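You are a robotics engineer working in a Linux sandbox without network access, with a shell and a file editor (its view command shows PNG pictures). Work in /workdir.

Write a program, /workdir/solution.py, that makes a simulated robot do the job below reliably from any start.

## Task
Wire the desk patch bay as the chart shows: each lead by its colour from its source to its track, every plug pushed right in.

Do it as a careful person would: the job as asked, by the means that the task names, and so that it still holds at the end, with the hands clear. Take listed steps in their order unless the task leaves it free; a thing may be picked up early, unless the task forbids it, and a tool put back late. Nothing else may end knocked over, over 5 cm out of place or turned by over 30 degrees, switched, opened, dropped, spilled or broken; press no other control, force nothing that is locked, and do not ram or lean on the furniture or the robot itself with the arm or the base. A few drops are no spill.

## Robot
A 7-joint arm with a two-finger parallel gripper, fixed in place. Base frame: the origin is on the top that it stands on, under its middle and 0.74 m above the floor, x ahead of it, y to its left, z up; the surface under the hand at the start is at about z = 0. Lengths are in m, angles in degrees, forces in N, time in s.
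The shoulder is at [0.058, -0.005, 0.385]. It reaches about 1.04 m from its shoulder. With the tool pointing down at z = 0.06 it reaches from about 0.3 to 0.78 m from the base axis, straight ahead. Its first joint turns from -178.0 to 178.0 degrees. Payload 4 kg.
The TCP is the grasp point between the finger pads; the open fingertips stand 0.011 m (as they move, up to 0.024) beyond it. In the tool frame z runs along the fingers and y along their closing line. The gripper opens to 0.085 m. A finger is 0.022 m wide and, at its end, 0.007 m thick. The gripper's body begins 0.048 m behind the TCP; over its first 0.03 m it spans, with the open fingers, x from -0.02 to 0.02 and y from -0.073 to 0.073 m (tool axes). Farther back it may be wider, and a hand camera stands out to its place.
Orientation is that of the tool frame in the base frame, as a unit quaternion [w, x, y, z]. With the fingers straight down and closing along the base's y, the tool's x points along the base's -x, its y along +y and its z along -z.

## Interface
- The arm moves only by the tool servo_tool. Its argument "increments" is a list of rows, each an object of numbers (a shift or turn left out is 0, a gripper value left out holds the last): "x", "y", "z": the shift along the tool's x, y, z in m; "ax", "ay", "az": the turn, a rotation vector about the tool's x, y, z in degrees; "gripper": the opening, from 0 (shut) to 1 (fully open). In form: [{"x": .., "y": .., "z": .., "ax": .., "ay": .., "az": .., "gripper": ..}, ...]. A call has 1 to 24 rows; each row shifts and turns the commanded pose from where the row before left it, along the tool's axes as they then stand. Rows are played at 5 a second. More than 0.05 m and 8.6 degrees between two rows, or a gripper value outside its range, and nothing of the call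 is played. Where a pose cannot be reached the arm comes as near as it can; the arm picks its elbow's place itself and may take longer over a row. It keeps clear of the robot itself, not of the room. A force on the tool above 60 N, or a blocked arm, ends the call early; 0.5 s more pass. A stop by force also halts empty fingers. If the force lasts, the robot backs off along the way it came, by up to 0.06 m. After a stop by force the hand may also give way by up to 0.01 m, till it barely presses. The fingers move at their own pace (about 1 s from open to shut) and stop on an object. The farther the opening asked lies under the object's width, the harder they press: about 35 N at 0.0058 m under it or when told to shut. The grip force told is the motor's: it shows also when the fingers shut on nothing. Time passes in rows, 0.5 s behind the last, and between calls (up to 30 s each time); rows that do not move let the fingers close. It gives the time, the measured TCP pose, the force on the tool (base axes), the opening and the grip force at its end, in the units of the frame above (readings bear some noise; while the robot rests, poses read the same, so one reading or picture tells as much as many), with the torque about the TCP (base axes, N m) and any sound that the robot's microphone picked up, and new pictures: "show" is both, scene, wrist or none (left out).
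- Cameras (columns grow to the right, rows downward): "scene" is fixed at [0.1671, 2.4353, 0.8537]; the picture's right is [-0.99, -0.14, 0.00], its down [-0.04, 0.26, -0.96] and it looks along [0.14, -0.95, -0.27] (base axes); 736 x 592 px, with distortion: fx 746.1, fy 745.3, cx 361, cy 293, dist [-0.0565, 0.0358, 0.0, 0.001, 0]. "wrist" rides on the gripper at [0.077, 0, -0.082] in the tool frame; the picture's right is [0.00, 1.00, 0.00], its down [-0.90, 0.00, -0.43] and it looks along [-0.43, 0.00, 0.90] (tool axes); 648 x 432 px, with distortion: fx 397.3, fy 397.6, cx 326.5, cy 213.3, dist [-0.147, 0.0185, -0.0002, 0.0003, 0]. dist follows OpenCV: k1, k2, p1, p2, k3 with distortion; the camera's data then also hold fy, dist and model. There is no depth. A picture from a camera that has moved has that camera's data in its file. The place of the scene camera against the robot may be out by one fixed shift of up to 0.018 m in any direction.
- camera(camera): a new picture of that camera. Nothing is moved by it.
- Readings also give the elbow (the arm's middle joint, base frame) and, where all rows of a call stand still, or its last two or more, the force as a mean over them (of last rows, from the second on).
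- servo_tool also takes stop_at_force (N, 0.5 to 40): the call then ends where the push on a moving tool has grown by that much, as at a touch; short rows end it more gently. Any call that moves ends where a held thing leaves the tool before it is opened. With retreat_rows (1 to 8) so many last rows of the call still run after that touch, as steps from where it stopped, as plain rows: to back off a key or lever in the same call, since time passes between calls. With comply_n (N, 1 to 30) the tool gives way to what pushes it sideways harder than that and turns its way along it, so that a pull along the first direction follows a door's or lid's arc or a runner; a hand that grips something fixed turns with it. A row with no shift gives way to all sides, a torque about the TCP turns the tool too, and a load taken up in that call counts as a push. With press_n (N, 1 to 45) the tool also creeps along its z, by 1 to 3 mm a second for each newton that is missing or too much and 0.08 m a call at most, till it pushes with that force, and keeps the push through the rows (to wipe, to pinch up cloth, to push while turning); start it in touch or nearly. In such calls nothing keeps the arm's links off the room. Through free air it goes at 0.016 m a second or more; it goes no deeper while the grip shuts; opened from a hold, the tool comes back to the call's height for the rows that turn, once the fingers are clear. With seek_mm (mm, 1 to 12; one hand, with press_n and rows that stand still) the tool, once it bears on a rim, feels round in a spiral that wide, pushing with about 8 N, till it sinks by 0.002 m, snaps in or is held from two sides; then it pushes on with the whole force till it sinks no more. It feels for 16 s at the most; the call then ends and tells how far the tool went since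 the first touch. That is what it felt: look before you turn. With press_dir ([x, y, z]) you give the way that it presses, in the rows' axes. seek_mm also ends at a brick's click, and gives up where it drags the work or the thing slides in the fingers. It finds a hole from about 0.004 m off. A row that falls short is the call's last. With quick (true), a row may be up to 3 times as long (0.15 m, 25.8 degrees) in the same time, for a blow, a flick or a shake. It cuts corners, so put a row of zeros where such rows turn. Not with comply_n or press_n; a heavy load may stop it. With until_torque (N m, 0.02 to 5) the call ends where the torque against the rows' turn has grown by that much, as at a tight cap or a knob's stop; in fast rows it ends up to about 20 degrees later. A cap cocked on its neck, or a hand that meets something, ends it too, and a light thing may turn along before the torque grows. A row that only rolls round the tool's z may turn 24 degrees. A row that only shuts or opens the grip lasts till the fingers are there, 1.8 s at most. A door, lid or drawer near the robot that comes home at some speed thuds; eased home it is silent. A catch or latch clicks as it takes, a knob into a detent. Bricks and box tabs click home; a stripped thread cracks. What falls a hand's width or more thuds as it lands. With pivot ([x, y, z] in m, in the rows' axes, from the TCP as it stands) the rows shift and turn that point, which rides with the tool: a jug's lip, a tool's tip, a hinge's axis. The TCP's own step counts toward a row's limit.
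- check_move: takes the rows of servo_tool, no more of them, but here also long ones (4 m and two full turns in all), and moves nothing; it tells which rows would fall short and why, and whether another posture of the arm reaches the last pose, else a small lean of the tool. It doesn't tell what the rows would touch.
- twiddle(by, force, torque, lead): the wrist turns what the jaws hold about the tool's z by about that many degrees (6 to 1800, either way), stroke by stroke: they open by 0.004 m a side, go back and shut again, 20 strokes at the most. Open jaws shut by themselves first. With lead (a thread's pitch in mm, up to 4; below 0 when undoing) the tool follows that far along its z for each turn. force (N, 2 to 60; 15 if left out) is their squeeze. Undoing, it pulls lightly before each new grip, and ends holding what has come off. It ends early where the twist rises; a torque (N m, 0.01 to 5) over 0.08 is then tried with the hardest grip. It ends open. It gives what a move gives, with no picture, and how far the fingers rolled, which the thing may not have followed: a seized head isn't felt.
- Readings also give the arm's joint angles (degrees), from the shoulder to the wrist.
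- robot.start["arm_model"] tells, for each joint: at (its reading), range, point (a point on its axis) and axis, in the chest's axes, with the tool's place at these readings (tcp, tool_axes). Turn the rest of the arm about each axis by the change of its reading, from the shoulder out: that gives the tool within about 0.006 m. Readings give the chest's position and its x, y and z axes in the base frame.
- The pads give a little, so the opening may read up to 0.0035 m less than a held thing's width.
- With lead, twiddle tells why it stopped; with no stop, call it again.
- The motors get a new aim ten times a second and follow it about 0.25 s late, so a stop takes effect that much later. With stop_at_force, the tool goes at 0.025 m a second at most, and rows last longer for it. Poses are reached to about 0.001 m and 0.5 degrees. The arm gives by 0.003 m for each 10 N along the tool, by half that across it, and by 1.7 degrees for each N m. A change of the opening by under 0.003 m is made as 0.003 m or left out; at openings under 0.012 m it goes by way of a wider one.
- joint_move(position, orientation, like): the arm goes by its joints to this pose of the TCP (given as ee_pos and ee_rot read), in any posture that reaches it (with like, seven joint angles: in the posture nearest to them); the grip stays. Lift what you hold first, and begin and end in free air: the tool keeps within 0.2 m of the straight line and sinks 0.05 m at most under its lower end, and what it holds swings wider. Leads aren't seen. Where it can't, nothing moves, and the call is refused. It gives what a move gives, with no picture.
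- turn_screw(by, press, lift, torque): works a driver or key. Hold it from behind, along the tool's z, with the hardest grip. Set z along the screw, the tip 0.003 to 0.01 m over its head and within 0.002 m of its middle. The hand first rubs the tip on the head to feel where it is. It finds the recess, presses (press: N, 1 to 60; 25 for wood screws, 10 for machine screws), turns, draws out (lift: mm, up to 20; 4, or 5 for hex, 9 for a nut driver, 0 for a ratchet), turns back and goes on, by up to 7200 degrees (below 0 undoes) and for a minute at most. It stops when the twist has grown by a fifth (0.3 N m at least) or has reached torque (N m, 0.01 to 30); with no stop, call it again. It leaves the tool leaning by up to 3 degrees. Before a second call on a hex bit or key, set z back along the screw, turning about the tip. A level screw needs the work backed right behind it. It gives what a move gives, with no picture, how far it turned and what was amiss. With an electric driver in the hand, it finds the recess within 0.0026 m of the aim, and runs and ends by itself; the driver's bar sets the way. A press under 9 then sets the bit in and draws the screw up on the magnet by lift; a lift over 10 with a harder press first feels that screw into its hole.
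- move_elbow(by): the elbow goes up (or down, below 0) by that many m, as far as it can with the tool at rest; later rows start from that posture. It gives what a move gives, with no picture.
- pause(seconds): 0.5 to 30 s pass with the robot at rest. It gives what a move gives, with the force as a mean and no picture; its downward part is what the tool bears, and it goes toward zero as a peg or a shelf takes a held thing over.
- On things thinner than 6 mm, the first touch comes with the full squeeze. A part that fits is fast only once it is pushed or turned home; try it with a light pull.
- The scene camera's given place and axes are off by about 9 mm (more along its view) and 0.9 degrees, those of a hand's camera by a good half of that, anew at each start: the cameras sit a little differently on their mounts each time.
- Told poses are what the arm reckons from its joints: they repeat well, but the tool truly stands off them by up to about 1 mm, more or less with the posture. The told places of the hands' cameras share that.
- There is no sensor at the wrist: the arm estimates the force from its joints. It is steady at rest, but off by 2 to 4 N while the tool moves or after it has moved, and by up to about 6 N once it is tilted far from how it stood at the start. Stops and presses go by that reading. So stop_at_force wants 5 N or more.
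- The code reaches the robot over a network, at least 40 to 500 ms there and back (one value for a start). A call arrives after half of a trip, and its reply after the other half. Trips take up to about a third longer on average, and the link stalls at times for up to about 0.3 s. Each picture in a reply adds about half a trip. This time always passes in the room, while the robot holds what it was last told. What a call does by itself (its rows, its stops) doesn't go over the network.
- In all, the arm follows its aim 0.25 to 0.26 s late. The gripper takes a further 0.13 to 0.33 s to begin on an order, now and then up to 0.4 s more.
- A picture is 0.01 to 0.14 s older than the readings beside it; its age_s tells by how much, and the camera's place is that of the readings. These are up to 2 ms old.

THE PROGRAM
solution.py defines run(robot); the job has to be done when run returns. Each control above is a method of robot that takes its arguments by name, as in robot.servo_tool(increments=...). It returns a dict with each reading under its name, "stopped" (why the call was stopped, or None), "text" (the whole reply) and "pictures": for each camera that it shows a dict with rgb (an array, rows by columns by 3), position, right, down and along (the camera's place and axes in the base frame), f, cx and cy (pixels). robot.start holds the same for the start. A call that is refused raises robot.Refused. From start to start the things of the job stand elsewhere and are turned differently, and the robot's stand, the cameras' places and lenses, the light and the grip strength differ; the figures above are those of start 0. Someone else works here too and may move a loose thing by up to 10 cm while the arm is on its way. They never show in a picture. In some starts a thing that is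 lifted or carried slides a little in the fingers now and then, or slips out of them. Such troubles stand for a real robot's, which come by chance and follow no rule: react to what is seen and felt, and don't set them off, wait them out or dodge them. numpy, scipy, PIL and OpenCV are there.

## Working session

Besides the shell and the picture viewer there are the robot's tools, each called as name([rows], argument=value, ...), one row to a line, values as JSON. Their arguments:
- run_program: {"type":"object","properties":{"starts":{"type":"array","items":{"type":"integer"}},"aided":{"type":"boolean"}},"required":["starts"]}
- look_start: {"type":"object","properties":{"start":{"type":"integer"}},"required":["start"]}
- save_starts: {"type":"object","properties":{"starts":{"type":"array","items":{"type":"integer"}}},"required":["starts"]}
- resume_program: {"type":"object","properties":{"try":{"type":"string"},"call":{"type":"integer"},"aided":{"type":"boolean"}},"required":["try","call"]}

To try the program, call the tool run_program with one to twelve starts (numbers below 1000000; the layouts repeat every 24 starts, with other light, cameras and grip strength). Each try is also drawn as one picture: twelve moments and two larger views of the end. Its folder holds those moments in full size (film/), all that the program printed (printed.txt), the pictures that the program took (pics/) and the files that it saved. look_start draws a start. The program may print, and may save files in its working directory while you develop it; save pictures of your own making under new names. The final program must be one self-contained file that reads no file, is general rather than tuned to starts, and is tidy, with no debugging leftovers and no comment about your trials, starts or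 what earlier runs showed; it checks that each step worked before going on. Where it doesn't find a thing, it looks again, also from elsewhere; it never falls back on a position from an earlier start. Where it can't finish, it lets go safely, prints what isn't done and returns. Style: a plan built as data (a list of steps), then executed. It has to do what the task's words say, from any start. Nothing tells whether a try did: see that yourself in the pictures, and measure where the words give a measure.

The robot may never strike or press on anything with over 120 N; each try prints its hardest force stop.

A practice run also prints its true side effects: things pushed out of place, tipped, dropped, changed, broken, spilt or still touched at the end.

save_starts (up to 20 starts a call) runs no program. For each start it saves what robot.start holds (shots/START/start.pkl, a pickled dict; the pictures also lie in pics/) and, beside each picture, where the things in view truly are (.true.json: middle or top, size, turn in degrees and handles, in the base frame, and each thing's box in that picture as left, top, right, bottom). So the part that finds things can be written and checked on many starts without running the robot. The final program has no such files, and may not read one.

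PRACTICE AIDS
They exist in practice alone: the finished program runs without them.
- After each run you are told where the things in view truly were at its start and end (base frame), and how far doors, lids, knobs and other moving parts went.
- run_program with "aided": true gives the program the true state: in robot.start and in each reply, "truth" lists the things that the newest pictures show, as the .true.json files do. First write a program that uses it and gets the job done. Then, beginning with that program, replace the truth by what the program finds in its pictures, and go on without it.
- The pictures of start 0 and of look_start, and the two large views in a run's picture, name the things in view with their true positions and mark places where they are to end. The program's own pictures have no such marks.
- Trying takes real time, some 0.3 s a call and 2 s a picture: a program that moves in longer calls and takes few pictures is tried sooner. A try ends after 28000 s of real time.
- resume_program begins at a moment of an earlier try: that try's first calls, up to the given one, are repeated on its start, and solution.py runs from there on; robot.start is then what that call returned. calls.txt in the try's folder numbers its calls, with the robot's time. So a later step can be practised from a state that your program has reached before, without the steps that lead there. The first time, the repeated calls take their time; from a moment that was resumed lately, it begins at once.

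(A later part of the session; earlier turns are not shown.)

```bash
cd /workdir && cat src/g_room.py src/h_plan.py
```

```text
# ---------------------------------------------------------------- free room and routes

PLATE = Box((-0.15, -0.22, 0.065), (0.12, 0.22, 0.1))
DANGLE = 0.33
PEG = np.outer([0.0, 0.009, 0.018, 0.028, 0.038], UP)


class Room:
    """What the hand has to keep clear of: solids, standing plugs, and the cables between them."""

    def __init__(self, arm):
        self.arm = arm
        shoulder = arm.joints.shoulder
        self.solids = {"plate": PLATE,
                       "column": Box(flat(shoulder) - [0.05, 0.05, 0], shoulder + [0.05, 0.05, 0.06])}
        self.pegs, self.cords, self.tethers = {}, {}, {}
        self.shapes = {}
        self.front = np.zeros(3)
        self.perch = flat(shoulder) + unit(flat(arm.pose.p - shoulder)) * 0.46

    def add_bay(self, bay):
        self.solids.update(bay_solids(bay))
        foot, self.front = flat(self.arm.joints.shoulder), -bay.R[:, 1]
        self.perch = foot + unit(flat(bay.out((-0.1 * np.sign(bay.into(foot)[0]), -0.25, 0.0))) - foot) * 0.46

    def leads(self):
        return [*self.pegs.values(), *self.cords.values(), *self.tethers.values()]

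    def shape(self, gap):
        """The hand's boxes, and points on the outlines of its fingers and of the rest."""
        key = round(gap, 3)
        if key not in self.shapes:
            boxes = hand_boxes(key)
            self.shapes[key] = boxes, [np.concatenate([box.edges(0.012) for box in part])
                                       for part in (boxes[:4], boxes[4:])]
        return self.shapes[key]

    def clearance(self, p, R, gap):
        """By pose: the room round the fingers (the table left out), and round the rest of the hand."""
        result = []
        for k, outline in enumerate(self.shape(gap)[1]):
            points = outline @ R.transpose(0, 2, 1) + p[:, None]
            least = points[..., 2].min(1) if k else np.full(len(p), 1.0)
            for solid in self.solids.values():
                least = np.minimum(least, solid.distance(points).min(1))
            result.append(least)
        if "chart" in self.solids:
            joints = self.arm.joints
            wrist = p - joints.hand * R[:, :, 2]
            forearm = wrist + np.multiply.outer((0.0, 0.08, 0.16), unit(joints.shoulder + UP * 0.2 - wrist))
            result[1] = np.minimum(result[1], self.solids["chart"].distance(forearm).min(0) - 0.065)
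        return result

    def distances(self, p, R, gap, things):
        """By pose and by point of these things: its distance from the hand."""
        points = np.concatenate([[UP * 9.0], *things])
        local = (points - p[:, None]) @ R
        return np.min([box.distance(local) for box in self.shape(gap)[0]], 0)

    def brush(self, p, R, gap):
        """By pose: how much the hand is in the way of the cables."""
        return np.sqrt(ramp(self.distances(p, R, gap, self.cords.values()), 0.015, -0.01).sum(1) + 1) - 1

    def passable(self, path, gap, hang):
        """Whether a path is within easy reach and free."""
        p, R = stacked(along_path(path, 0.025, 8))
        ease = self.arm.joints.ease(p, R)
        return ease.min() >= min(0.0, ease[0] - 2, ease[-1] - 2) and self.free(p, R, gap, hang)

    def free(self, p, R, gap, hang):
        """Whether the hand, and what hangs so far below it, keep their distance at these poses."""
        rooms = [(np.minimum(np.minimum(*self.clearance(p, R, gap)), p[:, 2] - PAD_END), 0.025),
                 (self.distances(p, R, gap, self.leads()).min(1), 0.035)]
        if hang:
            below = p[:, None] - UP * np.linspace(0.05, hang - 0.03, 10)[:, None]
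            near = cKDTree(np.concatenate([[UP * 9.0], *self.leads()])).query(below)[0]
            rooms += [(near.min(1), 0.09), (self.solids["bay"].distance(below).min(1), 0.06),
                      (self.solids["column"].distance(below).min(1), 0.09)]
        return all(room.min() >= min(margin, room[0] - 0.004, room[-1] - 0.004) for room, margin in rooms)

    def eased(self, path):
        """The path with the hand leaning in or out where the arm would not reach it well."""
        joints, leans = self.arm.joints, np.arange(-40, 41, 10)
        options = [Pose(pose.p, turn(np.cross(UP, pose.p - joints.shoulder), lean) @ pose.R)
                   for pose in path for lean in leans]
        cost = joints.strain(*stacked(options)).reshape(len(path), -1) + np.abs(leans) / 20
        return [options[k * len(leans) + best] for k, best in enumerate(cost.argmin(1))]

    def raised(self, pose, height, hang=0.0):
        """The pose lifted to a height, and drawn in or out to where the arm reaches it well.

        With a dangling lead the hand also comes upright, as far as the wrist allows.
        """
        joints = self.arm.joints
        pose = pose + UP * max(height - pose.p[2], 0.0)
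        if hang:
            down = unit(unit(flat(pose.p - joints.shoulder)) * 0.55 * ramp(height, 0.42, 0.6) - UP)
            pose = Pose(pose.p, turn(np.cross(pose.R[:, 2], down), between(pose.R[:, 2], down)) @ pose.R)
        wrist = pose.p - joints.hand * pose.R[:, 2] - joints.shoulder
        near, far = (np.sqrt(max(r ** 2 - wrist[2] ** 2, 0.03)) for r in (0.36, 0.69))
        near = max(near, 0.1 + np.sqrt(max(joints.lower ** 2 - (joints.upper - wrist[2]) ** 2, 0.0)))
        out = np.linalg.norm(wrist[:2])
        pose = pose + unit(flat(wrist)) * (np.clip(out, near, far) - out)
        return pose if joints.ease(*stacked([pose]))[0] > 2 else self.eased([pose])[0]

    def arc(self, start, goal, long_way):
        """Poses from start to goal that carry the wrist round the robot and turn the hand evenly."""
        joints = self.arm.joints

        def parts(pose):
            wrist = pose.p - joints.hand * pose.R[:, 2] - joints.shoulder
            R = turn(UP, -bearing(wrist)) @ pose.R
            tilt = unit(np.cross(-UP, R[:, 2])) * between(-UP, R[:, 2])
            yaw = bearing(Rotation.from_rotvec(-tilt, degrees=True).apply(R[:, 0]))
            return np.array([bearing(wrist), yaw, *tilt, np.linalg.norm(wrist[:2]), wrist[2]])

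        first = parts(start)
        change = parts(goal) - first
        change[:2] = wrap(change[:2])
        change[1] -= 360 * np.sign(change[1]) * long_way
        count = max(int(np.abs(change[:5]).max() // 30) + 1, 4)
        poses = []
        for v in first + np.arange(1, count + 1)[:, None] / count * change:
            R = (turn(UP, v[0]) @ Rotation.from_rotvec(v[2:5], degrees=True).as_matrix()
                 @ axes(-UP, heading(v[1])))
            wrist = joints.shoulder + heading(v[0]) * v[5] + UP * v[6]
            poses.append(Pose(wrist + joints.hand * R[:, 2], R))
        return poses

    def routes(self, start, goal, gap, hang):
        """Yields free paths from start to goal, the lowest and most direct first."""
        shapes = [(height, 0.0, 0.0) for height in (0.0, 0.16, 0.3, 0.42)]
        if hang:
            shapes = [(hang + extra, bow, hang) for extra in (0.04, 0.11, 0.18) for bow in (0.0, 0.08, 0.16)]
            shapes += [(hang + extra, 0.08, 0.0) for extra in (0.18, 0.11, 0.04)]
        for (height, bow, below), long_way in itertools.product(shapes, (False, True)):
            a, b = (self.raised(q, height, hang) if height else q for q in (start, goal))
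            arc = self.arc(a, b, long_way)
            arc = [pose + self.front * bow * np.sin(np.pi * (k + 1) / len(arc)) for k, pose in enumerate(arc)]
            if self.passable([start, a, *arc, goal], gap, below):
                yield long_way, [a, *arc, goal]

    def best_routes(self, start, goal, gap, hang):
        """Yields a few of the routes, those that turn the hand the long way round last."""
        later, count = [], 0
        for long_way, route in self.routes(start, goal, gap, hang):
            count += not long_way
            if long_way:
                later.append(route)
            elif count <= 3:
                yield route
            if count >= 3 and len(later) >= 3:
                break
        yield from later[:3]

    def drive(self, goal, then, hang):
        """Goes to goal without a change of posture, if the poses in then can follow."""
        arm = self.arm
        for _ in range(2):
            route = next((route for route in self.best_routes(arm.pose, goal, arm.gap, hang)
                          if arm.can_follow([*route, *then])), None)
            if route is None:
                break
            if arm.follow(route, step=0.025 if hang else 0.045):
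                return True
        return False

    def perched(self, pose):
        """The pose in free air where the arm may swing to another posture, turned like this one."""
        turned = bearing(self.perch - self.arm.joints.shoulder) - bearing(pose.p - self.arm.joints.shoulder)
        return Pose(self.perch + UP * 0.45, axes(-UP, heading(bearing(pose.R[:, 1]) + 90 + turned)))

    def travel(self, goal, then=(), hang=0.0):
        """Goes to goal in a posture from which the poses in then can be followed.

        hang is the length of what dangles from the hand.
        """
        if self.drive(goal, then, hang):
            return True
        perch = self.perched(goal)
        postures = (posture for route in self.best_routes(perch, goal, self.arm.gap, hang)
                    for posture in self.arm.joints.postures([perch, *route, *then]))
        return any(self.swing(posture, hang) and self.drive(goal, then, hang)
                   for posture in itertools.islice(postures, 3))

    def swing(self, posture, hang):
        """Lifts the hand and goes by the joints to a posture, if the way there is free."""
        arm, joints = self.arm, self.arm.joints
        if arm.pose.p[2] < 0.4:
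            arm.follow([arm.pose + UP * 0.06 * (arm.pose.p[2] < 0.25), self.raised(arm.pose, 0.45, hang)], step=0.03)
        wrist_last = np.append(posture[:4], arm.angles[4:])
        for stops in ([posture], [wrist_last, posture]):
            legs = zip([arm.angles, *stops], stops)
            p, R = stacked([joints.chain(q)[0] for a, b in legs for q in joints.line(a, b, 5)])
            if p[:, 2].min() > min(p[0, 2] - 0.03, 0.36 if hang else 0.2) and self.free(p, R, arm.gap, 0.0):
                return all(arm.swing(stop) for stop in stops)
        return False

    def onward(self, grip, path):
        """The poses from a grip to the end of a path, with a dangling lead and in one posture."""
        for route in self.best_routes(grip.lifted, path[0], 2 * grip.radius, DANGLE):
            poses = [grip.lifted, *route, *path[1:]]
            if self.arm.joints.manage([grip.before, grip.pose, *poses]):
                return poses
        return None

    def viewpoints(self, target, distances, elevations):
        """Free and reachable tool poses that see target above the fingers, the nearest first."""
        arm = self.arm
        poses = []
        for distance, elevation, side, roll in itertools.product(
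                distances, np.radians(elevations), np.arange(0.0, 360.0, 30.0), np.arange(0.0, 360.0, 45.0)):
            way = heading(side) * np.cos(elevation) + UP * np.sin(elevation)
            eye, up = target + way * distance, turn(way, roll) @ -unit(heading(side) - way * (way @ heading(side)))
            if not any(solid.hides(eye, target + way * 0.02) for solid in self.solids.values()):
                poses.append(arm.aimed(eye, target - up * distance * 0.15, up))
        if not poses:
            return []
        p, R = stacked(poses)
        strain = arm.joints.strain(p, R, arm.angles[5] < 0)
        keep = np.flatnonzero((strain < 3) & (p[:, 2] > 0.08) & (R[:, 2, 2] < -0.4))
        cost = (strain + np.linalg.norm(p - arm.pose.p, axis=1) / 0.5
                + [pose.angle_to(arm.pose) / 120 for pose in poses])
        keep = keep[np.argsort(cost[keep])][:250]
        if len(keep):
            room = np.minimum(np.minimum(*self.clearance(p[keep], R[keep], arm.gap)),
                              self.distances(p[keep], R[keep], arm.gap, self.leads()).min(1))
            keep = keep[room > 0.04]
        return [poses[k] for k in keep]

# ---------------------------------------------------------------- grips and carries

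OPEN = 0.028
RELEASE = 0.024
HOVER = 0.012
# By the row of a lead's first socket: the sense in which its cable has to curl to end as an
# upright arch, and how far out and how askew the other plug then comes to lie.
CURL = {TRACK: 1, SOURCE: -1}
REST = {TRACK: (0.235, -18.0), SOURCE: (0.215, 25.0)}
LEAN = 45.0
PLUG_ANGLES = (30, 35, 40, 45, 50, 55)


def plug_bite(height):
    """How far the pads reach past a plug's axis: to the ground if that is near."""
    return max(height - 0.0006, 0.0057) if height < 0.014 else 0.008


class Grip:
    """A tool pose that pinches a plug or a piece of cable, and what it costs."""

    def __init__(self, plug, side, angle, bite, flip=False, reach=0.0):
        """The hand comes from `side`, at `angle` to the plug, and reaches `bite` past its axis.

        A piece of cable is given as a plug too, with how far along the cable it is as `reach`.
        """
        sin, cos = np.sin(np.radians(angle)), np.cos(np.radians(angle))
        R = axes(plug.way * cos - side * sin, plug.way * sin + side * cos)
        corner = np.array([-PAD_HALF * np.sign(cos), 0.0, PAD_END])
        p = plug.at(-0.005 * np.sign(cos)) - side * bite - R @ corner
        self.pose = Pose(p, R * [-1, -1, 1] if flip else R)
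        self.plug, self.side, self.angle, self.bite, self.flip = plug, side, angle, bite, flip
        self.held = plug.moved(self.pose.inverse())
        self.reach, self.radius = reach, CABLE_RADIUS if reach else PLUG_RADIUS
        self.cost, self.to_plugs = 0.0, None

    @property
    def before(self):
        return self.pose + (self.side * 0.04 - self.pose.R[:, 2] * 0.03)

    @property
    def lifted(self):
        return self.pose + UP * 0.06

    @property
    def drop_height(self):
        """How high the held thing's middle is let go, with all of it just over the table."""
        return max(self.radius, self.bite) + 0.003 + TIP * abs(self.plug.way[2])

    def fitted(self, plug):
        """The same grip for a corrected plug."""
        side = UP if plug.middle[2] < 0.014 else self.side
        side = unit(side - plug.way * (side @ plug.way))
        bite = plug_bite(plug.middle[2]) if plug.middle[2] < 0.02 else self.bite
        return Grip(plug, side, self.angle, bite, self.flip)


def held_at(angle):
    """A plug in the tool's frame, as a grip at this angle takes it off the table."""
    return Grip(Plug(UP, heading(0.0)), UP, angle, plug_bite(PLUG_RADIUS)).held


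def upright(held, facing, tip, lean=0.0, toward=None):
    """The tool's pose that holds a plug straight down, the fingers leaning toward `facing`.

    With lean, the plug's boot is tipped that way or `toward`, so that the cable hangs on that side.
    """
    R = (turn(np.cross(UP, facing if toward is None else toward), lean) @ axes(-UP, -facing)
< truncated lines 300-391 >
        return sorted((grip for grip in grips if grip.cost < 50), key=lambda grip: grip.cost)

    def around(self, plug, angles, flips, reach=0.0):
        """Yields grips from above on a plug, or on a piece of cable so far along it."""
        height = plug.middle[2] - self.sight.ground(plug.middle)
        bite = min(height + 0.001, 0.012) if reach else plug_bite(height)
        rolls = (0,) if height < 0.014 else range(-180, 180, 20)
        skews = range(-36, 37, 18) if reach and height < 0.014 else (0,)
        for roll, skew, angle, flip in itertools.product(rolls, skews, angles, flips):
            part = Plug(plug.middle, turn(UP, skew) @ plug.way)
            grip = Grip(part, turn(part.way, roll) @ axes(part.way, UP + 1e-3)[:, 0], angle, bite, flip, reach)
            grip.cost = (skew / 36) ** 2 + 0.7 * flip * (angle > 90)
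            if grip.pose.R[2, 2] < -0.3:
                yield grip

    def plug_grips(self, plug, views):
        return self.priced(list(self.around(plug, PLUG_ANGLES, (False,))), OPEN, views)

    def any_grips(self, plugs, strands, views, tethered=False):
        """Grips that are good enough to move a lead: on a plug from any side, or on the cable.

        A tethered lead is best taken near its loose plug, and a loose lead at its middle.
        """
        angles, flips = range(30, 151, 15), (False, True)
        on_plugs = [grip for plug in plugs for grip in self.around(plug, angles, flips)]
        on_cable, count = [], 15 if tethered else 17
        for piece, reach in itertools.chain(*(zip(strand[2:count:2], ALONG_CABLE[2::2]) for strand in strands)):
            for grip in self.around(piece, angles, flips, reach) if piece.score > 1.5 else ():
                grip.cost += 1.5 + abs(grip.angle - 90) / 35 + 15 * abs(reach - (0.05 if tethered else 0.18))
                grip.to_plugs = flat(np.mean([plug.middle for plug in plugs], 0) - piece.middle)
                on_cable.append(grip)
        grips = self.priced(on_plugs, OPEN, views) + self.priced(on_cable, OPEN, views)
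        return sorted(grips, key=lambda grip: grip.cost)

    def entries(self, socket, held):
        """By direction that the fingers face: the cost of holding a plug over a socket."""
        facings = np.arange(0, 360, 5)
        p, R = stacked([upright(held, facing, self.mouth(socket)) for facing in self.way(facings)])
        cost = np.maximum(self.joints.strain(p - UP * SHAFT, R), self.joints.strain(p + UP * 0.06, R))
        cost += self.crowding(p - UP * SHAFT, R, RELEASE, 0.001, socket)
        cost += np.mean([self.crowding(p + UP * rise, R, RELEASE, 0.001, socket) for rise in (0.0, 0.04)], 0)
        return dict(zip(facings.tolist(), cost))

    def recalled(self, work, *details):
        """The result of some work, kept until the room changes."""
        if (work, details) not in self.known:
            self.known[work, details] = work(*details)
        return self.known[work, details]

    def usual_entries(self, socket, angle):
        return self.entries(socket, held_at(angle))

    def carry_cost(self, held, path):
        """The cost of what is near the hand and its plug on a path, and of the arm's strain."""
        p, R = stacked(along_path(path, 0.03, 15))
        plug = held.at(np.linspace(0.0, TIP, 4)) @ R.transpose(0, 2, 1) + p[:, None]
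        near = cKDTree(np.concatenate([[UP * 9.0], *self.room.cords.values()])).query(plug)[0].min(1)
        return (self.crowding(p, R, 2 * PLUG_RADIUS, 0.003).max() + self.joints.strain(p, R).max()
                + ramp(near, 0.02, 0.005).sum() / 2)

    # ---- a lead's first plug

    def rest(self, socket, degrees, reach=0.0):
        """A lead's second plug as it waits on the table, in this direction from the first.

        With reach, it is the piece of its cable that is so far along.
        """
        out, skew = REST[socket[0]]
        rise = 0.45 * max(reach - 0.03, 0.0)
        return Plug(flat(self.mouth(socket)) + self.way(degrees) * (out - 0.65 * reach) + UP * (PLUG_RADIUS + rise),
                    self.way(degrees + skew * (1 - 4 * reach)) - UP * min(10 * rise, 0.3))

    def patch(self, socket, degrees):
        """Points on the table that should be bare for a plug to wait there."""
        rest = self.rest(socket, degrees)
        return level_grid(Pose(flat(rest.middle), axes(UP, rest.way)), np.arange(-0.05, 0.07, 0.004),
                          np.arange(-0.044, 0.045, 0.004), CABLE_RADIUS)

    def second_cost(self, ends, degrees):
        plans = self.to_second(self.rest(ends[0], degrees), (), ends, 1)
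        return min([plan[0] for plan in plans] + [35.0])

    def rest_costs(self, ends):
        """By direction of a rest: the cost of going on from there, where the plug may lie a little off."""
        ways = self.REST_WAYS[ends[0][0]]
        return {degrees: ((degrees - ways[0]) / 25) ** 2 + np.dot(
            [self.recalled(self.second_cost, ends, degrees + off) for off in (-10, 0, 10)], (0.25, 0.5, 0.25))
            for degrees in ways}

    def first_choices(self, ends, entries):
        """(cost, direction of the rest, direction that the fingers face) for a lead's first plug."""
        rests, ahead = self.rest_costs(ends), 17.5 - 7.5 * CURL[ends[0][0]]
        return [min(((later - min(rests.values())) / 2 + cost + (wrap(facing + ahead - degrees) / 35) ** 2,
                     degrees, facing) for facing, cost in entries.items()) for degrees, later in rests.items()]

    def laying(self, held, socket, degrees, facing):
        """(cost, path) that draw the dangling plug along the table to its rest, and end over the socket."""
        mouth, curl = self.mouth(socket), CURL[socket[0]]
        degrees += 4.0 + 18.0 * curl
        for start, rise in itertools.product((0, 1, 2), (0.0, 0.035)):
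            first = degrees + curl * (90 + 10 * curl - 25 * start)
            toward = degrees + curl * (135 + 10 * curl - 8 * start)
            out = self.way(degrees) * (0.3 - 0.01 * curl) - self.way(toward - 73 * curl) * 0.083
            # Each stop: the shares of the way in and of the hand's turn, the height and the lean.
            stops = ((-0.25, 0.0, 0.32, LEAN), (-0.25, 0.0, 0.27, LEAN), (0.0, 0.0, 0.09, LEAN),
                     (0.45, 0.4, 0.075 + rise, 40), (0.9, 1.0, 0.06 + rise, 24))
            path = [upright(held, self.way(first + (facing - first) * turned), flat(mouth) + out * (1 - part) + UP * z,
                            lean, self.way(toward + (facing - toward) * turned)) for part, turned, z, lean in stops]
            yield (0.4 * start + 20 * rise,
                   self.room.eased(path[:3]) + path[3:] + [upright(held, self.way(facing), mouth + UP * HOVER)])

    def to_first(self, ends, angle, held=None):
        """(cost, rest, facing, path) for a lead's first plug, the cheapest first."""
        socket, plans = ends[0], []
        entries = self.entries(socket, held) if held else self.recalled(self.usual_entries, socket, angle)
        held = held or held_at(angle)
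        for cost, degrees, facing in self.first_choices(ends, entries):
            cost += 30 * self.clutter(self.patch(socket, degrees)).mean()
            for extra, path in self.laying(held, socket, degrees, facing):
                plans.append((cost + extra + self.carry_cost(held, path[:-1]), self.rest(socket, degrees),
                              self.way(facing), path))
        plans.sort(key=lambda plan: plan[0])
        return list(itertools.islice((plan for plan in plans if plan[0] < 50 and self.joints.manage(plan[3])), 3))

    # ---- a lead's second plug

    def descent(self, held, mouth, facing, top, aside, lean):
        """From the carrying height down beside a socket, and in from the side as the plug comes upright."""
        beside = mouth - facing * aside
        return [*self.room.eased([upright(held, facing, flat(beside) + UP * top, lean),
                                  upright(held, facing, flat(beside) + UP * min(top - 0.02, 0.12), lean / 3)]),
                upright(held, facing, beside + UP * (HOVER + 0.008), aside * 200),
                upright(held, facing, mouth + UP * HOVER)]

    def orbits(self, start, goal, anchor, height, tilted, reach=0.0):
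        """(cost, path) that take a tethered plug round its anchor toward goal, the hand upright or tilted.

        The cost is that of the twist that this puts into the cable.
        """
        anchor = flat(self.mouth(anchor))
        first, last = flat(start.p) - anchor, flat(goal.p) - anchor
        yaw = bearing(start.R[:, 1]) + 90
        turned = wrap(bearing(goal.R[:, 1]) + 90 - bearing(last) - yaw + bearing(first))
        height = min(height, 0.32 - reach)
        widest = min(np.interp(height, (0.14, 0.26), (0.2, 0.12)), np.sqrt((0.28 - reach) ** 2 - (height - 0.09) ** 2))
        radii = (min(np.linalg.norm(first), widest), widest * 0.8, min(np.linalg.norm(last), widest))
        swing = wrap(bearing(last) - bearing(first))
        for swing in [swing] + [swing - 360 * np.sign(swing)] * bool(abs(swing) > 120):
            path = []
            for t in np.arange(6) / 6:
                place = anchor + heading(bearing(first) + swing * t) * np.interp(t, (0, 0.4, 1), radii)
                down = unit(start.R[:, 2] * (1 - t) + goal.R[:, 2] * t) if tilted else -UP
                path.append(Pose(place + UP * max(height - 0.04 * (t == 0), start.p[2]),
                                 turn(np.cross(down, UP), between(down, -UP))
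                                 @ axes(-UP, heading(yaw + (swing + turned) * t))))
            yield (((turned - swing) / 120) ** 2 + 0.5 * tilted,
                   [start + (UP * 0.04 - unit(first) * 0.01), *self.room.eased(path)])

    def crossings(self, grip, ends, facing):
        """Yields (cost, path) that take a tethered plug over the cables to its socket, the best first."""
        for tilted in (False, True):
            options = []
            for top, aside in itertools.product((0.1, 0.135, 0.17, 0.205), (0.04, 0.01)):
                lean = max(grip.angle - 35, 10) if tilted else LEAN
                descent = self.descent(grip.held, self.mouth(ends[1]), facing, top, aside, lean)
                for cost, path in self.orbits(grip.pose, descent[0], ends[0], top + 0.045, tilted):
                    cost += self.carry_cost(grip.held, path + descent[:3]) + 8 * top - 20 * aside
                    options.append((cost, path + descent))
            yield from (option for option in sorted(options, key=lambda option: option[0])[:3] if option[0] < 50)

    def to_second(self, plug, views, ends, count=5):
        """(cost, grip, facing, path) for a lead's second plug, the cheapest first."""
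        first, second = ends
        home = self.mouth(first) - self.mouth(second)
        inward = self.way(90.0 if second[0] == TRACK else 270.0)
        pairs = []
        for grip in self.plug_grips(plug, views):
            entries = [(cost + wrapping(self.way(degrees), home) + between(self.way(degrees), inward) / 45, degrees)
                       for degrees, cost in self.recalled(self.usual_entries, second, grip.angle).items()]
            grip.cost += wrapping(np.cross(UP, grip.pose.R[:, 1]), flat(plug.middle - self.mouth(first)))
            pairs += [(grip.cost + cost + abs(grip.angle - 40) / 30, grip, self.way(degrees))
                      for cost, degrees in sorted(entries)[:7:3] if cost < 30]
        plans = []
        for cost, grip, facing in sorted(pairs, key=lambda pair: pair[0])[:4 + 4 * count]:
            for extra, path in self.crossings(grip, ends, facing):
                if self.joints.manage([grip.before, grip.pose, *path]):
                    plans.append((cost + extra, grip, facing, path))
                    break
            if len(plans) == count:
                break
        return sorted(plans, key=lambda plan: plan[0])

    def returns(self, start, grip, ends):
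        """Paths that lay a tethered plug at a rest, the cheapest first."""
        anchor, options, rests = ends[0], [], self.rest_costs(ends)
        for degrees, there in rests.items():
            rest = self.rest(anchor, degrees, grip.reach)
            laid = Grip(rest, axes(rest.way, UP)[:, 0], grip.angle, 0.0, grip.flip).pose + UP * 0.002
            above = laid + (UP * 0.05 - flat(rest.way) * 0.02)
            there += 5 * sum(np.linalg.norm(laid.p - place) < 0.03 for place in self.tried_rests) - min(rests.values())
            for height, tilted in itertools.product((0.12, 0.17, 0.23), (False, True)):
                for cost, path in self.orbits(start, laid, anchor, height, tilted, grip.reach):
                    path += [above, laid]
                    options.append((there + cost / 3 + self.carry_cost(grip.held, path) + 4 * height, path))
        return [path for cost, path in sorted(options, key=lambda option: option[0]) if cost < 70]

    # ---- a whole lead

    def lanes(self, grip, aside=False):
        """Paths that set a gripped lead down as it lay, where a plug is then easily taken.

        With aside, it has to be off the part of the table where second plugs wait.
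        """
        ahead, span = (grip.to_plugs, np.linalg.norm(grip.to_plugs)) if grip.reach else (grip.plug.way, 0.0)
        ends = self.spot(*np.meshgrid(np.arange(-0.48, 0.49, 0.04), np.arange(-0.32, 0.17, 0.03))).reshape(-1, 3)
        ends = ends[~self.clutter(ends[:, None] + 0.05 * heading(np.arange(0.0, 360.0, 30.0))).any(1)]
        front = Box((-0.21, -0.33, -0.1), (0.16, -0.1, 0.1), Pose(self.spot(0, 0), self.bay.R * [self.side, 1, 1]))
        lanes = []
        for way in self.way(np.arange(0.0, 360.0, 15.0)):
            spin = turn(UP, bearing(way) - bearing(ahead))
            laid = Pose(spin @ (grip.pose.p - grip.plug.middle) + UP * grip.drop_height - way * span,
                        spin @ grip.pose.R)
            down = [laid + (way * max(span, 0.13) + UP * z) for z in (0.35, 0.3 - span / 2)] + [laid]
            later = [Grip(Plug(UP * PLUG_RADIUS, turn(UP, skew) @ way), UP, 40, 0.0057) for skew in (-20, 20)]
            poses = down + [grip.pose for grip in later] + [grip.before for grip in later]
            strain = np.max([self.joints.strain(ends + q.p, np.tile(q.R, (len(ends), 1, 1))) for q in poses], 0)
            for end, cost in zip(ends[strain < 4], strain[strain < 4]):
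                cost += 30 * self.strip(end + way * 0.07, -way, 0.27, 0.13) + between(way, self.way(210.0)) / 60
                cost += np.linalg.norm(end - self.spot(-0.1, -0.23)) / 0.2
                cost += aside * 60 * ramp(front.distance(end - np.outer((-0.05, 0.06, 0.17), way)), 0.04, -0.06).mean()
                lanes.append((cost, [pose + end for pose in poses]))
        lanes = [(cost + self.crowding(*stacked(poses), OPEN, 0.0003).max(), poses[:3])
                 for cost, poses in sorted(lanes, key=lambda lane: lane[0])[:150]]
        return [path for cost, path in sorted(lanes, key=lambda lane: lane[0]) if cost < 50]
```

```bash
cd /workdir && cat src/i_job.py
```

```text
# ---------------------------------------------------------------- the job

SHOULDER = TIP + BARREL - SHAFT
# The fingertips' lowest edge while the hand holds a plug upright, in the tool's frame.
CORNER = np.array([PAD_HALF, 0.0, PAD_END])


class Job:
    def __init__(self, robot):
        self.arm = Arm(robot)
        self.room = Room(self.arm)
        self.views = []
        self.bay = self.sight = self.planner = self.holding = None
        self.wiring, self.last_seen, self.proud = {}, {}, {}

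    # ---- looking

    def look(self):
        self.views = self.views[-39:] + [self.arm.look()]
        return self.views[-1]

    def look_round(self, target, distance, elevations, count):
        """Pictures of target from several sides."""
        views = []
        for _ in range(count):
            views += filter(None, [self.look_at(target, (distance, distance * 1.2), elevations, views)])
        return views

    def map_table(self, colour):
        """Notes where the table is bare, but for this lead and for what hangs over it."""
        views = [view for view in self.views if view.camera.p[2] > 0.2][-16:]
        self.planner.map_table(views, [colour, *self.room.cords])

    def survey_the_cables(self):
        room, views = self.room, self.look_round(self.bay.out((0.0, -0.04, 0.03)), 0.38, (45, 60, 80), 4)
        room.cords.clear()
        room.tethers.clear()
        for colour in self.wiring:
            if self.plugged(colour):
                (room.tethers if self.plugged(colour) == 1 else room.cords)[colour] = self.sight.cable(views, colour)
        self.planner.known.clear()
        self.planner.tried_rests.clear()

    def look_at(self, target, distances, elevations, unlike=()):
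        """A picture of target from another side than those in unlike, or None."""
        mount = self.arm.lens.mount
        sides = [view.camera.p - target for view in unlike]
        poses = [pose for pose in self.room.viewpoints(target, distances, elevations)
                 if all(between((pose @ mount).p - target, side) > 25 for side in sides)]
        if len(sides) > 1:
            poses.sort(key=lambda pose: abs(between((pose @ mount).p - target, np.cross(*sides[-2:])) - 90) < 18)
        for pose in poses[:12:3]:
            if self.room.travel(pose):
                return self.look()
        return None

    def find_the_bay(self):
        arm, foot = self.arm, flat(self.arm.joints.shoulder)
        arm.open_to(OPEN)
        first = bearing(arm.pose.p - foot) / 2
        for reach, swing in itertools.product((0.33, 0.5, 0.2), (0, 35, -35, 70, -70)):
            way = heading(first + swing)
            if self.room.travel(arm.aimed(foot + way * 0.4 + UP * 0.62, foot + way * reach, way)):
                self.bay = find_bay(self.look())
                if self.bay:
                    return
        raise Halted("the patch bay was not found")

    def read_the_chart(self):
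        self.look_at(self.bay.p, (0.5,), (70, 85), self.views[-1:])
        self.bay = facing_front(calibrate(self.arm.lens, self.views, self.bay)[0], self.views)
        tried = []
        for flip in (0, 0, 0, 180, 180, 180):
            bay = Pose(self.bay.p, turn(UP, flip) @ self.bay.R)
            target, mount = bay.out((0.0, 0.3, 0.12)), self.arm.lens.mount
            poses = [pose for pose in self.room.viewpoints(target, (0.45, 0.55), (50, 65))
                     if between(flat(target - (pose @ mount).p), bay.R[:, 1]) < 50 and pose.p[2] > 0.35
                     and abs(pose.R[:, 1] @ bay.R[:, 0]) > 0.75
                     and all(pose.angle_to(other) > 20 for other in tried)]
            if not any(self.room.travel(pose) for pose in poses[:4]):
                continue
            tried.append(self.arm.pose)
            found = find_chart(self.look(), bay)
            grey = table_grey(self.views, bay)
            self.wiring = found and read_chart(self.views[-1], found[1], grey)
            if self.wiring:
                self.bay = bay
                self.room.solids.update(chart_solids(found[0]))
                self.room.add_bay(bay)
                self.sight = Sight(bay, self.room, grey)
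                return
        raise Halted("the chart could not be read")

    def measure_the_bay(self):
        """Takes close pictures with the hand turned and tilted, to fix the sockets and the camera."""
        arm, views = self.arm, []
        poses = self.room.viewpoints(self.bay.p, (0.26,), (50, 65, 85))
        while poses and len(views) < 6:
            apart = [min([pose.angle_to(view.tool) for view in views] + [70]) for pose in poses]
            pose = poses.pop(int(np.argmax(np.array(apart) - 0.15 * np.arange(len(poses)))))
            if self.room.travel(pose):
                views.append(self.look())
        self.bay, count = calibrate(arm.lens, views, self.bay)
        if count < 24:
            raise Halted("too few sockets were seen")
        self.room.add_bay(self.bay)
        self.sight.bay = self.bay
        self.planner = Planner(self.room, self.sight)

    def look_over_table(self):
        places = ((-0.33, -0.1), (0.0, -0.2), (0.33, -0.05))
        views = [self.look_at(self.planner.spot(x, y), (0.55,), (55, 70, 85)) for x, y in places]
        return list(filter(None, views))

    def survey_the_table(self):
        views = self.look_over_table()
        for colour in self.wiring:
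            plugs = self.sight.plugs(views, colour, self.is_loose)
            if plugs:
                self.last_seen[colour] = np.mean([plug.middle for plug in plugs], 0)

    def ends(self, colour):
        """A lead's two sockets, the one that is nearer to the robot first."""
        return tuple(sorted(zip((TRACK, SOURCE), self.wiring[colour]), key=self.planner.nearness, reverse=True))

    def order(self):
        """The leads from the far end of the bay on, so that the arm need not reach over any."""
        return sorted(self.wiring, key=lambda colour: self.planner.nearness(self.ends(colour)[0]))

    def plugged(self, colour):
        return sum(socket in self.room.pegs for socket in self.ends(colour))

    def is_loose(self, place):
        """Whether a plug there would be a loose one on the table or the bay."""
        x, y, _ = self.bay.into(place)
        return abs(x) < 0.75 and -0.45 < y < 0.35 and all(
            np.linalg.norm(points[2] - place) > 0.018 for points in self.room.pegs.values())

    def find(self, colour):
        """The loose plugs of a colour that two close pictures agree on; searches if need be."""
        places = [self.last_seen[colour]] if colour in self.last_seen else []
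        sweep = [self.bay.out((x, y, -BAY_HEIGHT)) for y in (-0.15, 0.1) for x in (0.0, -0.35, 0.35)]
        while places or sweep:
            if not places:
                view = self.look_at(sweep.pop(0), (0.5,), (55, 70, 85))
                places = [plug.middle for plug in self.sight.plugs([view], colour, self.is_loose)] if view else []
                continue
            place, views = places.pop(0), []
            for _ in range(4):
                views += filter(None, [self.look_at(place, (0.3, 0.36), (45, 60, 75, 88), views)])
                plugs = self.sight.plugs(views, colour, self.is_loose) if views else []
                sure = [plug for plug in plugs if sum(self.sight.shows(view, colour, plug) for view in views) > 1]
                if plugs:
                    place = self.last_seen[colour] = np.mean([plug.at(-0.03) for plug in sure or plugs], 0)
                if len(sure) >= (1 if len(views) > 2 else 2 - self.plugged(colour)):
                    return sure, views
                if len(views) > 1 and not plugs:
                    break
        raise Halted(f"no loose {colour} plug was found")

    def trace(self, colour, plugs, views):
        """The cable from each plug on; adds pictures to the views until they show most of it."""
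        middle = np.mean([plug.at(-0.08) for plug in plugs], 0)
        for last in (False, False, True):
            strands = [self.sight.strand(views, colour, plug) for plug in plugs]
            if last or np.mean([piece.score > 1.5 for strand in strands for piece in strand]) > 0.8:
                return strands
            views += filter(None, [self.look_at(middle, (0.38, 0.44), (55, 70, 85), views[-2:])])

    # ---- handling

    def take(self, colour, grip, views, then=()):
        """Closes in on a grip by eye and pinches there; None if the arm can't get there."""
        arm = self.arm
        if not self.room.travel(grip.before, [grip.pose, *then]):
            return None
        self.planner.shunned.append(grip.pose)
        grip = self.checked(colour, grip, views)
        if grip is None:
            raise Halted(f"the {colour} lead is not where it was")
        arm.move([grip.pose + grip.side * 0.016], step=0.015)
        grip = self.checked(colour, grip, self.views[-1:]) or grip
        free = arm.force
        arm.move([grip.pose + grip.side * 0.012, grip.pose], step=0.006)
        arm.move([grip.pose])
        if arm.force[2] - free[2] > 12:
            raise Halted("the fingers came down on something")
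        arm.open_to(0.0)
        if not -0.0015 < arm.gap - 2 * grip.radius < 0.002:
            raise Halted(f"the fingers shut to {arm.gap * 1000:.1f} mm")
        self.planner.shunned.pop()
        grip.held = grip.plug.moved(arm.pose.inverse())
        self.holding = colour, grip
        return grip

    def checked(self, colour, grip, views):
        """The grip as a new picture from close by corrects it; None if that doesn't show the lead."""
        view = self.look()
        if grip.reach:
            across = grip.plug.middle + np.outer(np.arange(-0.009, 0.0091, 0.001), grip.pose.R[:, 1])
            if self.sight.read(view, colour, across)[:, 0].max() > 0.4:
                return grip
        else:
            for others in (views, []):
                plug = self.sight.settle([*others, view, view], colour, grip.plug)
                if self.sight.shows(view, colour, plug):
                    return grip.fitted(plug)
        return None

    def measure_held(self, doubt):
        """Looks how the plug lies between the pads."""
        colour, grip = self.holding
        view = self.look()
        if self.arm.gap < PLUG_RADIUS:
            raise Halted(f"the {colour} plug has slipped out")
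        grip.held = in_hand(view, grip.held, doubt)
        return grip.held

    def let_go(self):
        """Opens the fingers and draws the hand back and up."""
        arm, self.holding = self.arm, None
        arm.open_to(RELEASE)
        arm.shift(-0.03 * arm.pose.R[:, 2], 0.015)
        arm.shift(UP * 0.06 - 0.04 * arm.pose.R[:, 2], 0.025)
        arm.open_to(OPEN)

    def pick_up(self, colour, views, choices):
        """Lifts a lead by the first of the (grip, path) choices that the arm can do."""
        routed = [(grip, self.room.onward(grip, path)) for grip, path in choices]
        for grip, then in [choice for choice in routed if choice[1]] + [(g, [g.lifted]) for g, _ in routed[:2]]:
            if self.take(colour, grip, views, then):
                self.arm.move([self.holding[1].lifted], step=0.02)
                return True
        return False

    def fetch(self, colour, aside=False):
        """Takes a lead any way it can, and lays it where a plug can be gripped for its socket."""
        self.look_over_table()
        plugs, views = self.find(colour)
        strands = self.trace(colour, plugs, views)
        self.map_table(colour)
        grips = self.planner.any_grips(plugs, strands, views)
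        for grip in grips[:2] + grips[2:20:5]:
            lanes = self.planner.lanes(grip, aside)
            if self.pick_up(colour, views, [(grip, lane) for lane in lanes[:4]]):
                return self.lay_down(colour, grip, lanes)
        raise Halted(f"the {colour} lead can't be reached")

    def lay_down(self, colour, grip, lanes):
        for lane in lanes[:8]:
            if self.room.travel(lane[0], lane[1:], DANGLE):
                self.arm.servo([{}] * 8)
                self.arm.move(lane[1:], step=0.015)
                self.last_seen[colour] = flat(lane[0 if grip.reach else -1].p)
                return self.let_go()
        raise Halted(f"there is no way to a free place for the {colour} lead")

    def lay_back(self, colour, paths):
        """Lays the held plug of a lead whose other one is plugged in down at its rest."""
        for path in paths[:20]:
            if self.arm.can_follow(path):
                self.arm.move(path, step=0.02, angle=6)
                self.planner.tried_rests.append(path[-1].p)
                self.last_seen[colour] = flat(path[-1].p)
                return self.let_go()
        raise Halted(f"there is no way back to the {colour} plug's rest")

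    def put_down(self):
        """Frees the hand after a step that did not work; a held lead is laid down first."""
        arm = self.arm
        if self.holding and self.arm.servo([{}])["finger_gap"] > CABLE_RADIUS:
            colour, grip = self.holding
            try:
                if self.plugged(colour):
                    return self.lay_back(colour, self.planner.returns(arm.pose, grip, self.ends(colour)))
                self.map_table(colour)
                return self.lay_down(colour, grip, self.planner.lanes(grip))
            except Halted:
                arm.shift(UP * min(0.07 - arm.pose.p[2], 0.0), 0.02, stop_at_force=8)
        self.let_go()

    def make_room(self, colour):
        """Moves other leads off the place where this one's second plug is to wait."""
        ends, planner = self.ends(colour), self.planner
        view = self.look_at(planner.spot(-0.05, -0.2), (0.5,), (65, 85))
        others = [other for other in self.wiring if view and other != colour and not self.plugged(other)]
        choices = []
        for cost, degrees, _ in planner.first_choices(ends, planner.usual_entries(ends[0], 40)):
            patch = planner.patch(ends[0], degrees)
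            litter = [other for other in others if self.sight.read(view, other, patch)[..., 0].mean() > 0.006]
            choices.append((cost + 2 * len(litter), litter))
        for other in min(choices)[1]:
            self.fetch(other, aside=True)

    def first_end(self, colour):
        """Puts one of a lead's plugs into the nearer socket, and lays the other one down in front."""
        ends, planner = self.ends(colour), self.planner
        for attempt in range(4):
            plugs, views = self.find(colour)
            strands = self.trace(colour, plugs, views)
            self.map_table(colour)
            fit = [plug for plug, strand in zip(plugs, strands)
                   if planner.curls_well(strand, ends[0])] or plugs * (attempt > 2)
            plans = [(grip.cost + plan[0] + ((grip.angle - 38) / 12) ** 2, grip, plan[3])
                     for plug in fit for grip in planner.plug_grips(plug, views)[:6] if grip.cost < 5 + 3 * attempt
                     for plan in planner.to_first(ends, grip.angle)[:1]]
            plans.sort(key=lambda plan: plan[0])
            if not self.pick_up(colour, views, [plan[1:] for plan in plans[:4]]):
                self.fetch(colour)
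                continue
            for _, rest, facing, path in planner.to_first(ends, None, self.measure_held(2.0)):
                if self.room.travel(path[0], [*path[1:], path[-1] + UP * -0.04], DANGLE):
                    self.arm.servo([{}] * 12)
                    self.measure_held(1.0)
                    self.last_seen[colour] = rest.middle
                    self.arm.move(path[1:], step=0.015, angle=6)
                    self.insert(ends[0], facing)
                    return self.survey_the_cables()
            raise Halted(f"there is no way to the {colour} lead's first socket")
        raise Halted(f"the {colour} plugs can't be gripped")

    def second_end(self, colour):
        """Takes a lead's other plug over to its socket, by way of a better place if it lies awkwardly."""
        ends = self.ends(colour)
        for slack in (8, 14, 50):
            (plug, *_), views = self.find(colour)
            plans = self.planner.to_second(plug, views, ends)
            limit = min(self.planner.rest_costs(ends).values()) + slack
            if self.carry_over(colour, [plan for plan in plans if plan[0] < limit], views):
                return
            if not self.straighten(colour, plug, views):
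                if self.carry_over(colour, plans, views):
                    return
                break
        raise Halted(f"the second {colour} plug can't be gripped")

    def carry_over(self, colour, plans, views):
        """Puts a lead's second plug in by the first of the plans that the arm can do."""
        for _, grip, facing, path in plans:
            if self.take(colour, grip, views, [*path, path[-1] + UP * -0.04]):
                self.arm.move(path[:1], step=0.015)
                change = upright(grip.held, facing, UP).inverse() @ upright(self.measure_held(2.0), facing, UP)
                self.arm.move([pose @ change for pose in path[1:]], step=0.02, angle=6)
                self.insert(self.ends(colour)[1], facing)
                self.survey_the_cables()
                return True
        return False

    def straighten(self, colour, plug, views):
        """Takes a lead's second plug, or the cable near it, any way it can and lays it at a rest."""
        grips = self.planner.any_grips([plug], self.trace(colour, [plug], views), views, tethered=True)
        for grip in grips[:4] + grips[4:100:6]:
            paths = self.planner.returns(grip.pose, grip, self.ends(colour))
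            paths = [path for path in paths[:4] + paths[4:16:3]
                     if self.arm.joints.manage([grip.before, grip.pose, *path])]
            if paths and self.take(colour, grip, views, paths[0]):
                self.lay_back(colour, paths)
                return True
        return False

    def press(self, force, **options):
        """Pushes straight down with a force."""
        down = (-UP @ self.arm.pose.R).tolist()
        self.arm.servo([{}] * 10, press_n=min(force, 45.0), press_dir=down, **options)

    def push(self, forces, free):
        """Pushes down harder and harder, giving way sideways in between, and eases off."""
        for force in forces:
            self.arm.shift(flat(self.arm.force - free) / 3000)
            self.press(force + free[2])
        self.ease_off(free)

    def ease_off(self, free):
        for _ in range(5):
            load = self.arm.force - free
            if load[2] < 4:
                return
            self.arm.shift(load / 2500)

    def aim(self, socket, facing):
        """Brings the held plug's tip over a socket, by pictures of both; returns the socket's mouth."""
        arm = self.arm
        for _ in range(3):
            mouth, held, view = self.bay.out(SOCKETS[socket]), self.measure_held(0.7), self.views[-1]
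            pixel = ring_centre(view, self.bay, SOCKETS[socket], 0.003)
            if pixel is not None:
                ray = unit(view.rays(pixel))
                mouth = view.camera.p + ray * ((mouth - view.camera.p) @ ray)
            hover = upright(held, facing, mouth + UP * HOVER)
            settled = np.linalg.norm(hover.p - arm.pose.p) < 0.003 and hover.angle_to(arm.pose) < 3
            arm.move([hover], step=0.006, angle=4)
            if settled:
                break
        return mouth

    def insert(self, socket, facing):
        arm, (colour, grip) = self.arm, self.holding
        for _ in range(3):
            mouth = self.aim(socket, facing)
            entry = upright(grip.held, facing, mouth + UP * 0.003)
            arm.move([entry], step=0.006)
            arm.move([entry])
            free = arm.force
            arm.shift(UP * -0.012, 0.003, stop_at_force=6)
            if arm.pose.p[2] > entry.p[2] - 0.009:
                self.press(10, seek_mm=5)
            if arm.pose.p[2] < entry.p[2] - 0.009:
                break
            self.ease_off(free)
            arm.move([entry + UP * HOVER], step=0.006)
        else:
            raise Halted(f"the {colour} plug did not find its socket")
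        self.push((14, 23), free)
        self.room.pegs[socket] = mouth + PEG
        self.planner.known.clear()
        self.holding = None
        self.proud[socket] = upright(grip.held, facing, mouth - UP * SHAFT)
        self.push_home(socket)

    def push_home(self, socket):
        """Looks at a standing plug and, while it is not home, pushes it down by its shoulder."""
        arm, mouth, R = self.arm, self.room.pegs[socket][0], self.proud[socket].R
        foot = Pose(mouth - R @ CORNER, R)
        arm.open_to(RELEASE)
        for count, force in enumerate((29, 33, 42, 44, None)):
            proud = stands_proud(self.look(), mouth)
            if proud < 0.001:
                del self.proud[socket]
                return self.let_go()
            if force is None:
                raise Halted("the plug did not go home")
            if count and abs(proud - 2 * CABLE_RADIUS) < 0.0018:
                self.comb(foot)
            above = foot + UP * (SHOULDER + proud + 0.003)
            arm.move([arm.pose + UP * 0.005, above], step=0.01)
            arm.move([above])
            arm.open_to(0.0)
            self.push((0.6 * force, force), arm.force)
            arm.open_to(RELEASE)

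    def comb(self, foot):
        """Scrapes the fingertips away from a plug's foot, to draw out a cable from under its collar."""
        arm, ahead = self.arm, unit(flat(foot.R[:, 2]))
        for way, gap in ((ahead, RELEASE), (-ahead, RELEASE), (ahead / 5, 0.04)):
            arm.open_to(0.017)
            arm.move([foot + (UP * 0.01 - way * 0.004)], step=0.01)
            arm.shift(UP * -0.0095, 0.003, stop_at_force=6)
            arm.shift(way * 0.024, 0.004, stop_at_force=18)
            arm.open_to(gap)
            arm.shift(UP * 0.012)
        arm.open_to(RELEASE)

    def mend(self, colour):
        """Goes back to the plugs of a lead that stand proud, and pushes them home."""
        for socket in self.unseated(colour):
            pose = self.proud[socket] + UP * 0.005
            way_in = [pose + (UP * 0.06 - 0.07 * pose.R[:, 2]), pose + -0.03 * pose.R[:, 2], pose]
            if not any(self.room.travel(way_in[0] + UP * rise, way_in) for rise in (0.0, 0.06, 0.12)):
                raise Halted(f"there is no way to the {colour} plug")
            self.arm.open_to(RELEASE)
            self.arm.move(way_in, step=0.01)
            self.push_home(socket)

    def unseated(self, colour):
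        return [socket for socket in self.ends(colour) if socket in self.proud]


# ---------------------------------------------------------------- the plan

# A step is tried while it is due, until its action returns without a complaint.
Step = namedtuple("Step", "title action due tries", defaults=(lambda: True, 2))


def preparation(job):
    return [Step("find the patch bay", job.find_the_bay),
            Step("read the chart", job.read_the_chart),
            Step("measure the sockets", job.measure_the_bay),
            Step("look over the leads", job.survey_the_table)]


def lead_steps(job, colour):
    def has(count):
        return lambda: job.plugged(colour) == count

    mend = Step(f"push the {colour} plugs home", partial(job.mend, colour), partial(job.unseated, colour))
    return [Step(f"make room for the {colour} lead", partial(job.make_room, colour), has(0)),
            Step(f"put in the first {colour} plug", partial(job.first_end, colour), has(0), 5),
            mend,
            Step(f"put in the second {colour} plug", partial(job.second_end, colour), has(1), 6),
            mend]


def execute(job, plan):
    """Yields what is left undone of the steps of a plan, and why."""
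    for step in plan:
        trouble = None
        for _ in range(step.tries):
            try:
                if step.due():
                    step.action()
                break
            except (Halted, job.arm.robot.Refused) as error:
                trouble = error
                job.put_down()
        else:
            if step.due():
                yield f"{step.title}: {trouble}"


def run(robot):
    job = Job(robot)
    undone = list(itertools.islice(execute(job, preparation(job)), 1))
    if not undone:
        plan = [step for colour in job.order() for step in lead_steps(job, colour)]
        undone = list(execute(job, plan))
        if undone:
            undone = list(execute(job, plan))
    print(*(f"Not done: {text}" for text in undone), sep="\n")
```

```bash
cd /workdir && sed -n 60,165p src/h_plan.py
```

```text
    """A plug in the tool's frame, as a grip at this angle takes it off the table."""
    return Grip(Plug(UP, heading(0.0)), UP, angle, plug_bite(PLUG_RADIUS)).held


def upright(held, facing, tip, lean=0.0, toward=None):
    """The tool's pose that holds a plug straight down, the fingers leaning toward `facing`.

    With lean, the plug's boot is tipped that way or `toward`, so that the cable hangs on that side.
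    """
    R = (turn(np.cross(UP, facing if toward is None else toward), lean) @ axes(-UP, -facing)
         @ axes(held.way, np.array([1.0, 0.0, -1.0])).T)
    return Pose(tip - R @ held.at(TIP), R)


def wrapping(facing, way):
    """The cost of a cable that leaves the hand this way: behind the fingers it winds round them."""
    return (np.maximum(between(facing, way) - 60, 0) / 30) ** 2


class Planner:
    """Chooses grips and paths.

    Its directions are in degrees round the bay: 0 is the end where the robot stands, 90 the back.
    """

    CELL = 0.005
    REST_WAYS = {TRACK: (245, 235, 255, 265, 275), SOURCE: (278, 268, 288, 258)}

    def __init__(self, room, sight):
        self.room, self.sight = room, sight
        self.joints, self.bay = room.arm.joints, sight.bay
        self.side = np.sign(self.bay.into(self.joints.shoulder)[0])
        self.known, self.shunned, self.tried_rests = {}, [], []
        self.taken = None

    def way(self, degrees):
        return (heading(degrees) * [self.side, 1, 1]) @ self.bay.R.T

    def spot(self, x, y):
        """The place on the table that is x toward the robot's end and y toward the back."""
        return flat(self.bay.p) + np.multiply.outer(x, self.way(0.0)) + np.multiply.outer(y, self.way(90.0))

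    def mouth(self, socket):
        return self.bay.out(SOCKETS[socket])

    def nearness(self, socket):
        return self.side * socket[1], socket[0] == TRACK

    def curls_well(self, strand, socket):
        """Whether a plug's cable curls in the right sense for a first socket."""
        bearings = bearing(np.array([piece.way for piece in strand[6:] if piece.score > 0.5]).reshape(-1, 3))
        return CURL[socket[0]] * self.side * wrap(np.diff(bearings)).sum() < -60

    def map_table(self, views, but):
        ticks = np.arange(-0.75, 0.75, self.CELL)
        self.taken = ~self.sight.bare(views, level_grid(self.bay, ticks, ticks, 0.002 - BAY_HEIGHT), but)
        self.known.clear()

    def clutter(self, points):
        """Whether anything but bare table is under these points."""
        cells = np.clip(np.rint((self.bay.into(points) + 0.75) / self.CELL), 0, len(self.taken) - 1)
        return self.taken[cells[..., 1].astype(int), cells[..., 0].astype(int)] | (
            PLATE.distance(flat(points) + UP * 0.08) < 0.03)

    def strip(self, start, way, length, width):
        """The share of a strip of the table that is not bare."""
        return self.clutter(level_grid(Pose(start, axes(UP, way)), np.arange(0.0, length, 0.007),
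                                       np.arange(-width / 2, width / 2, 0.007))).mean()

    def crowding(self, p, R, gap, margin, but=None):
        """By pose: a cost for what is near the hand, and 100 or more for what is in its way."""
        room = self.room
        fingers, body = room.clearance(p, R, gap)
        pegs = room.distances(p, R, gap, [v for k, v in room.pegs.items() if k != but]).min(1) - PLUG_RADIUS
        return (100.0 * ((fingers < margin) | (body < 0.008) | (pegs < 0.003))
                + ramp(body, 0.03, 0.008) + ramp(pegs, 0.012, 0.003) + room.brush(p, R, gap))

    def priced(self, grips, gap, views):
        """The grips that can be taken, the cheapest first."""
        if not grips:
            return []
        p, R = stacked([grip.pose for grip in grips])
        before = stacked([grip.before for grip in grips])[0]
        cost = np.maximum(self.joints.strain(p, R), self.joints.strain(before, R)) + [g.cost for g in grips]
        keep = np.argsort(cost)[:min(np.sum(cost < 100), 400)]
        if not len(keep):
            return []
        grips, p, R, before, cost = [grips[k] for k in keep], p[keep], R[keep], before[keep], cost[keep]
        cost += self.crowding(p, R, gap, 0.0003) + self.crowding(before, R, gap, 0.003) / 2
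        ends = np.array(list(itertools.product((-PAD_HALF, 0.0, PAD_HALF), (-0.007, 0.0, 0.007), (-1, 1))))
        ends = np.column_stack([ends[:, 0], ends[:, 2] * (gap / 2 + 0.004 + ends[:, 1]), np.full(18, PAD_END)])
        ends = ends @ R.transpose(0, 2, 1) + p[:, None]
        cost += 100.0 * (ends[..., 2].min(1) < -0.0015)
        if views:
            low = ends[..., 2] < 0.012
            cost += 3 * np.sum(~self.sight.bare(views, flat(ends) + UP * 0.002) & low, 1) / (low.sum(1) + 0.1)
        tethers = self.room.distances(p, R, gap, self.room.tethers.values())
        cost += np.sqrt(ramp(tethers, 0.004, -0.006).sum(1) + 1) - 1
        for pose in self.shunned:
            cost += 3.0 * ((np.linalg.norm(p - pose.p, axis=1) < 0.02) & (R[:, :, 2] @ pose.R[:, 2] > 0.9))
        for grip, value in zip(grips, cost):
            grip.cost = value
        return sorted((grip for grip in grips if grip.cost < 50), key=lambda grip: grip.cost)

    def around(self, plug, angles, flips, reach=0.0):
        """Yields grips from above on a plug, or on a piece of cable so far along it."""
```

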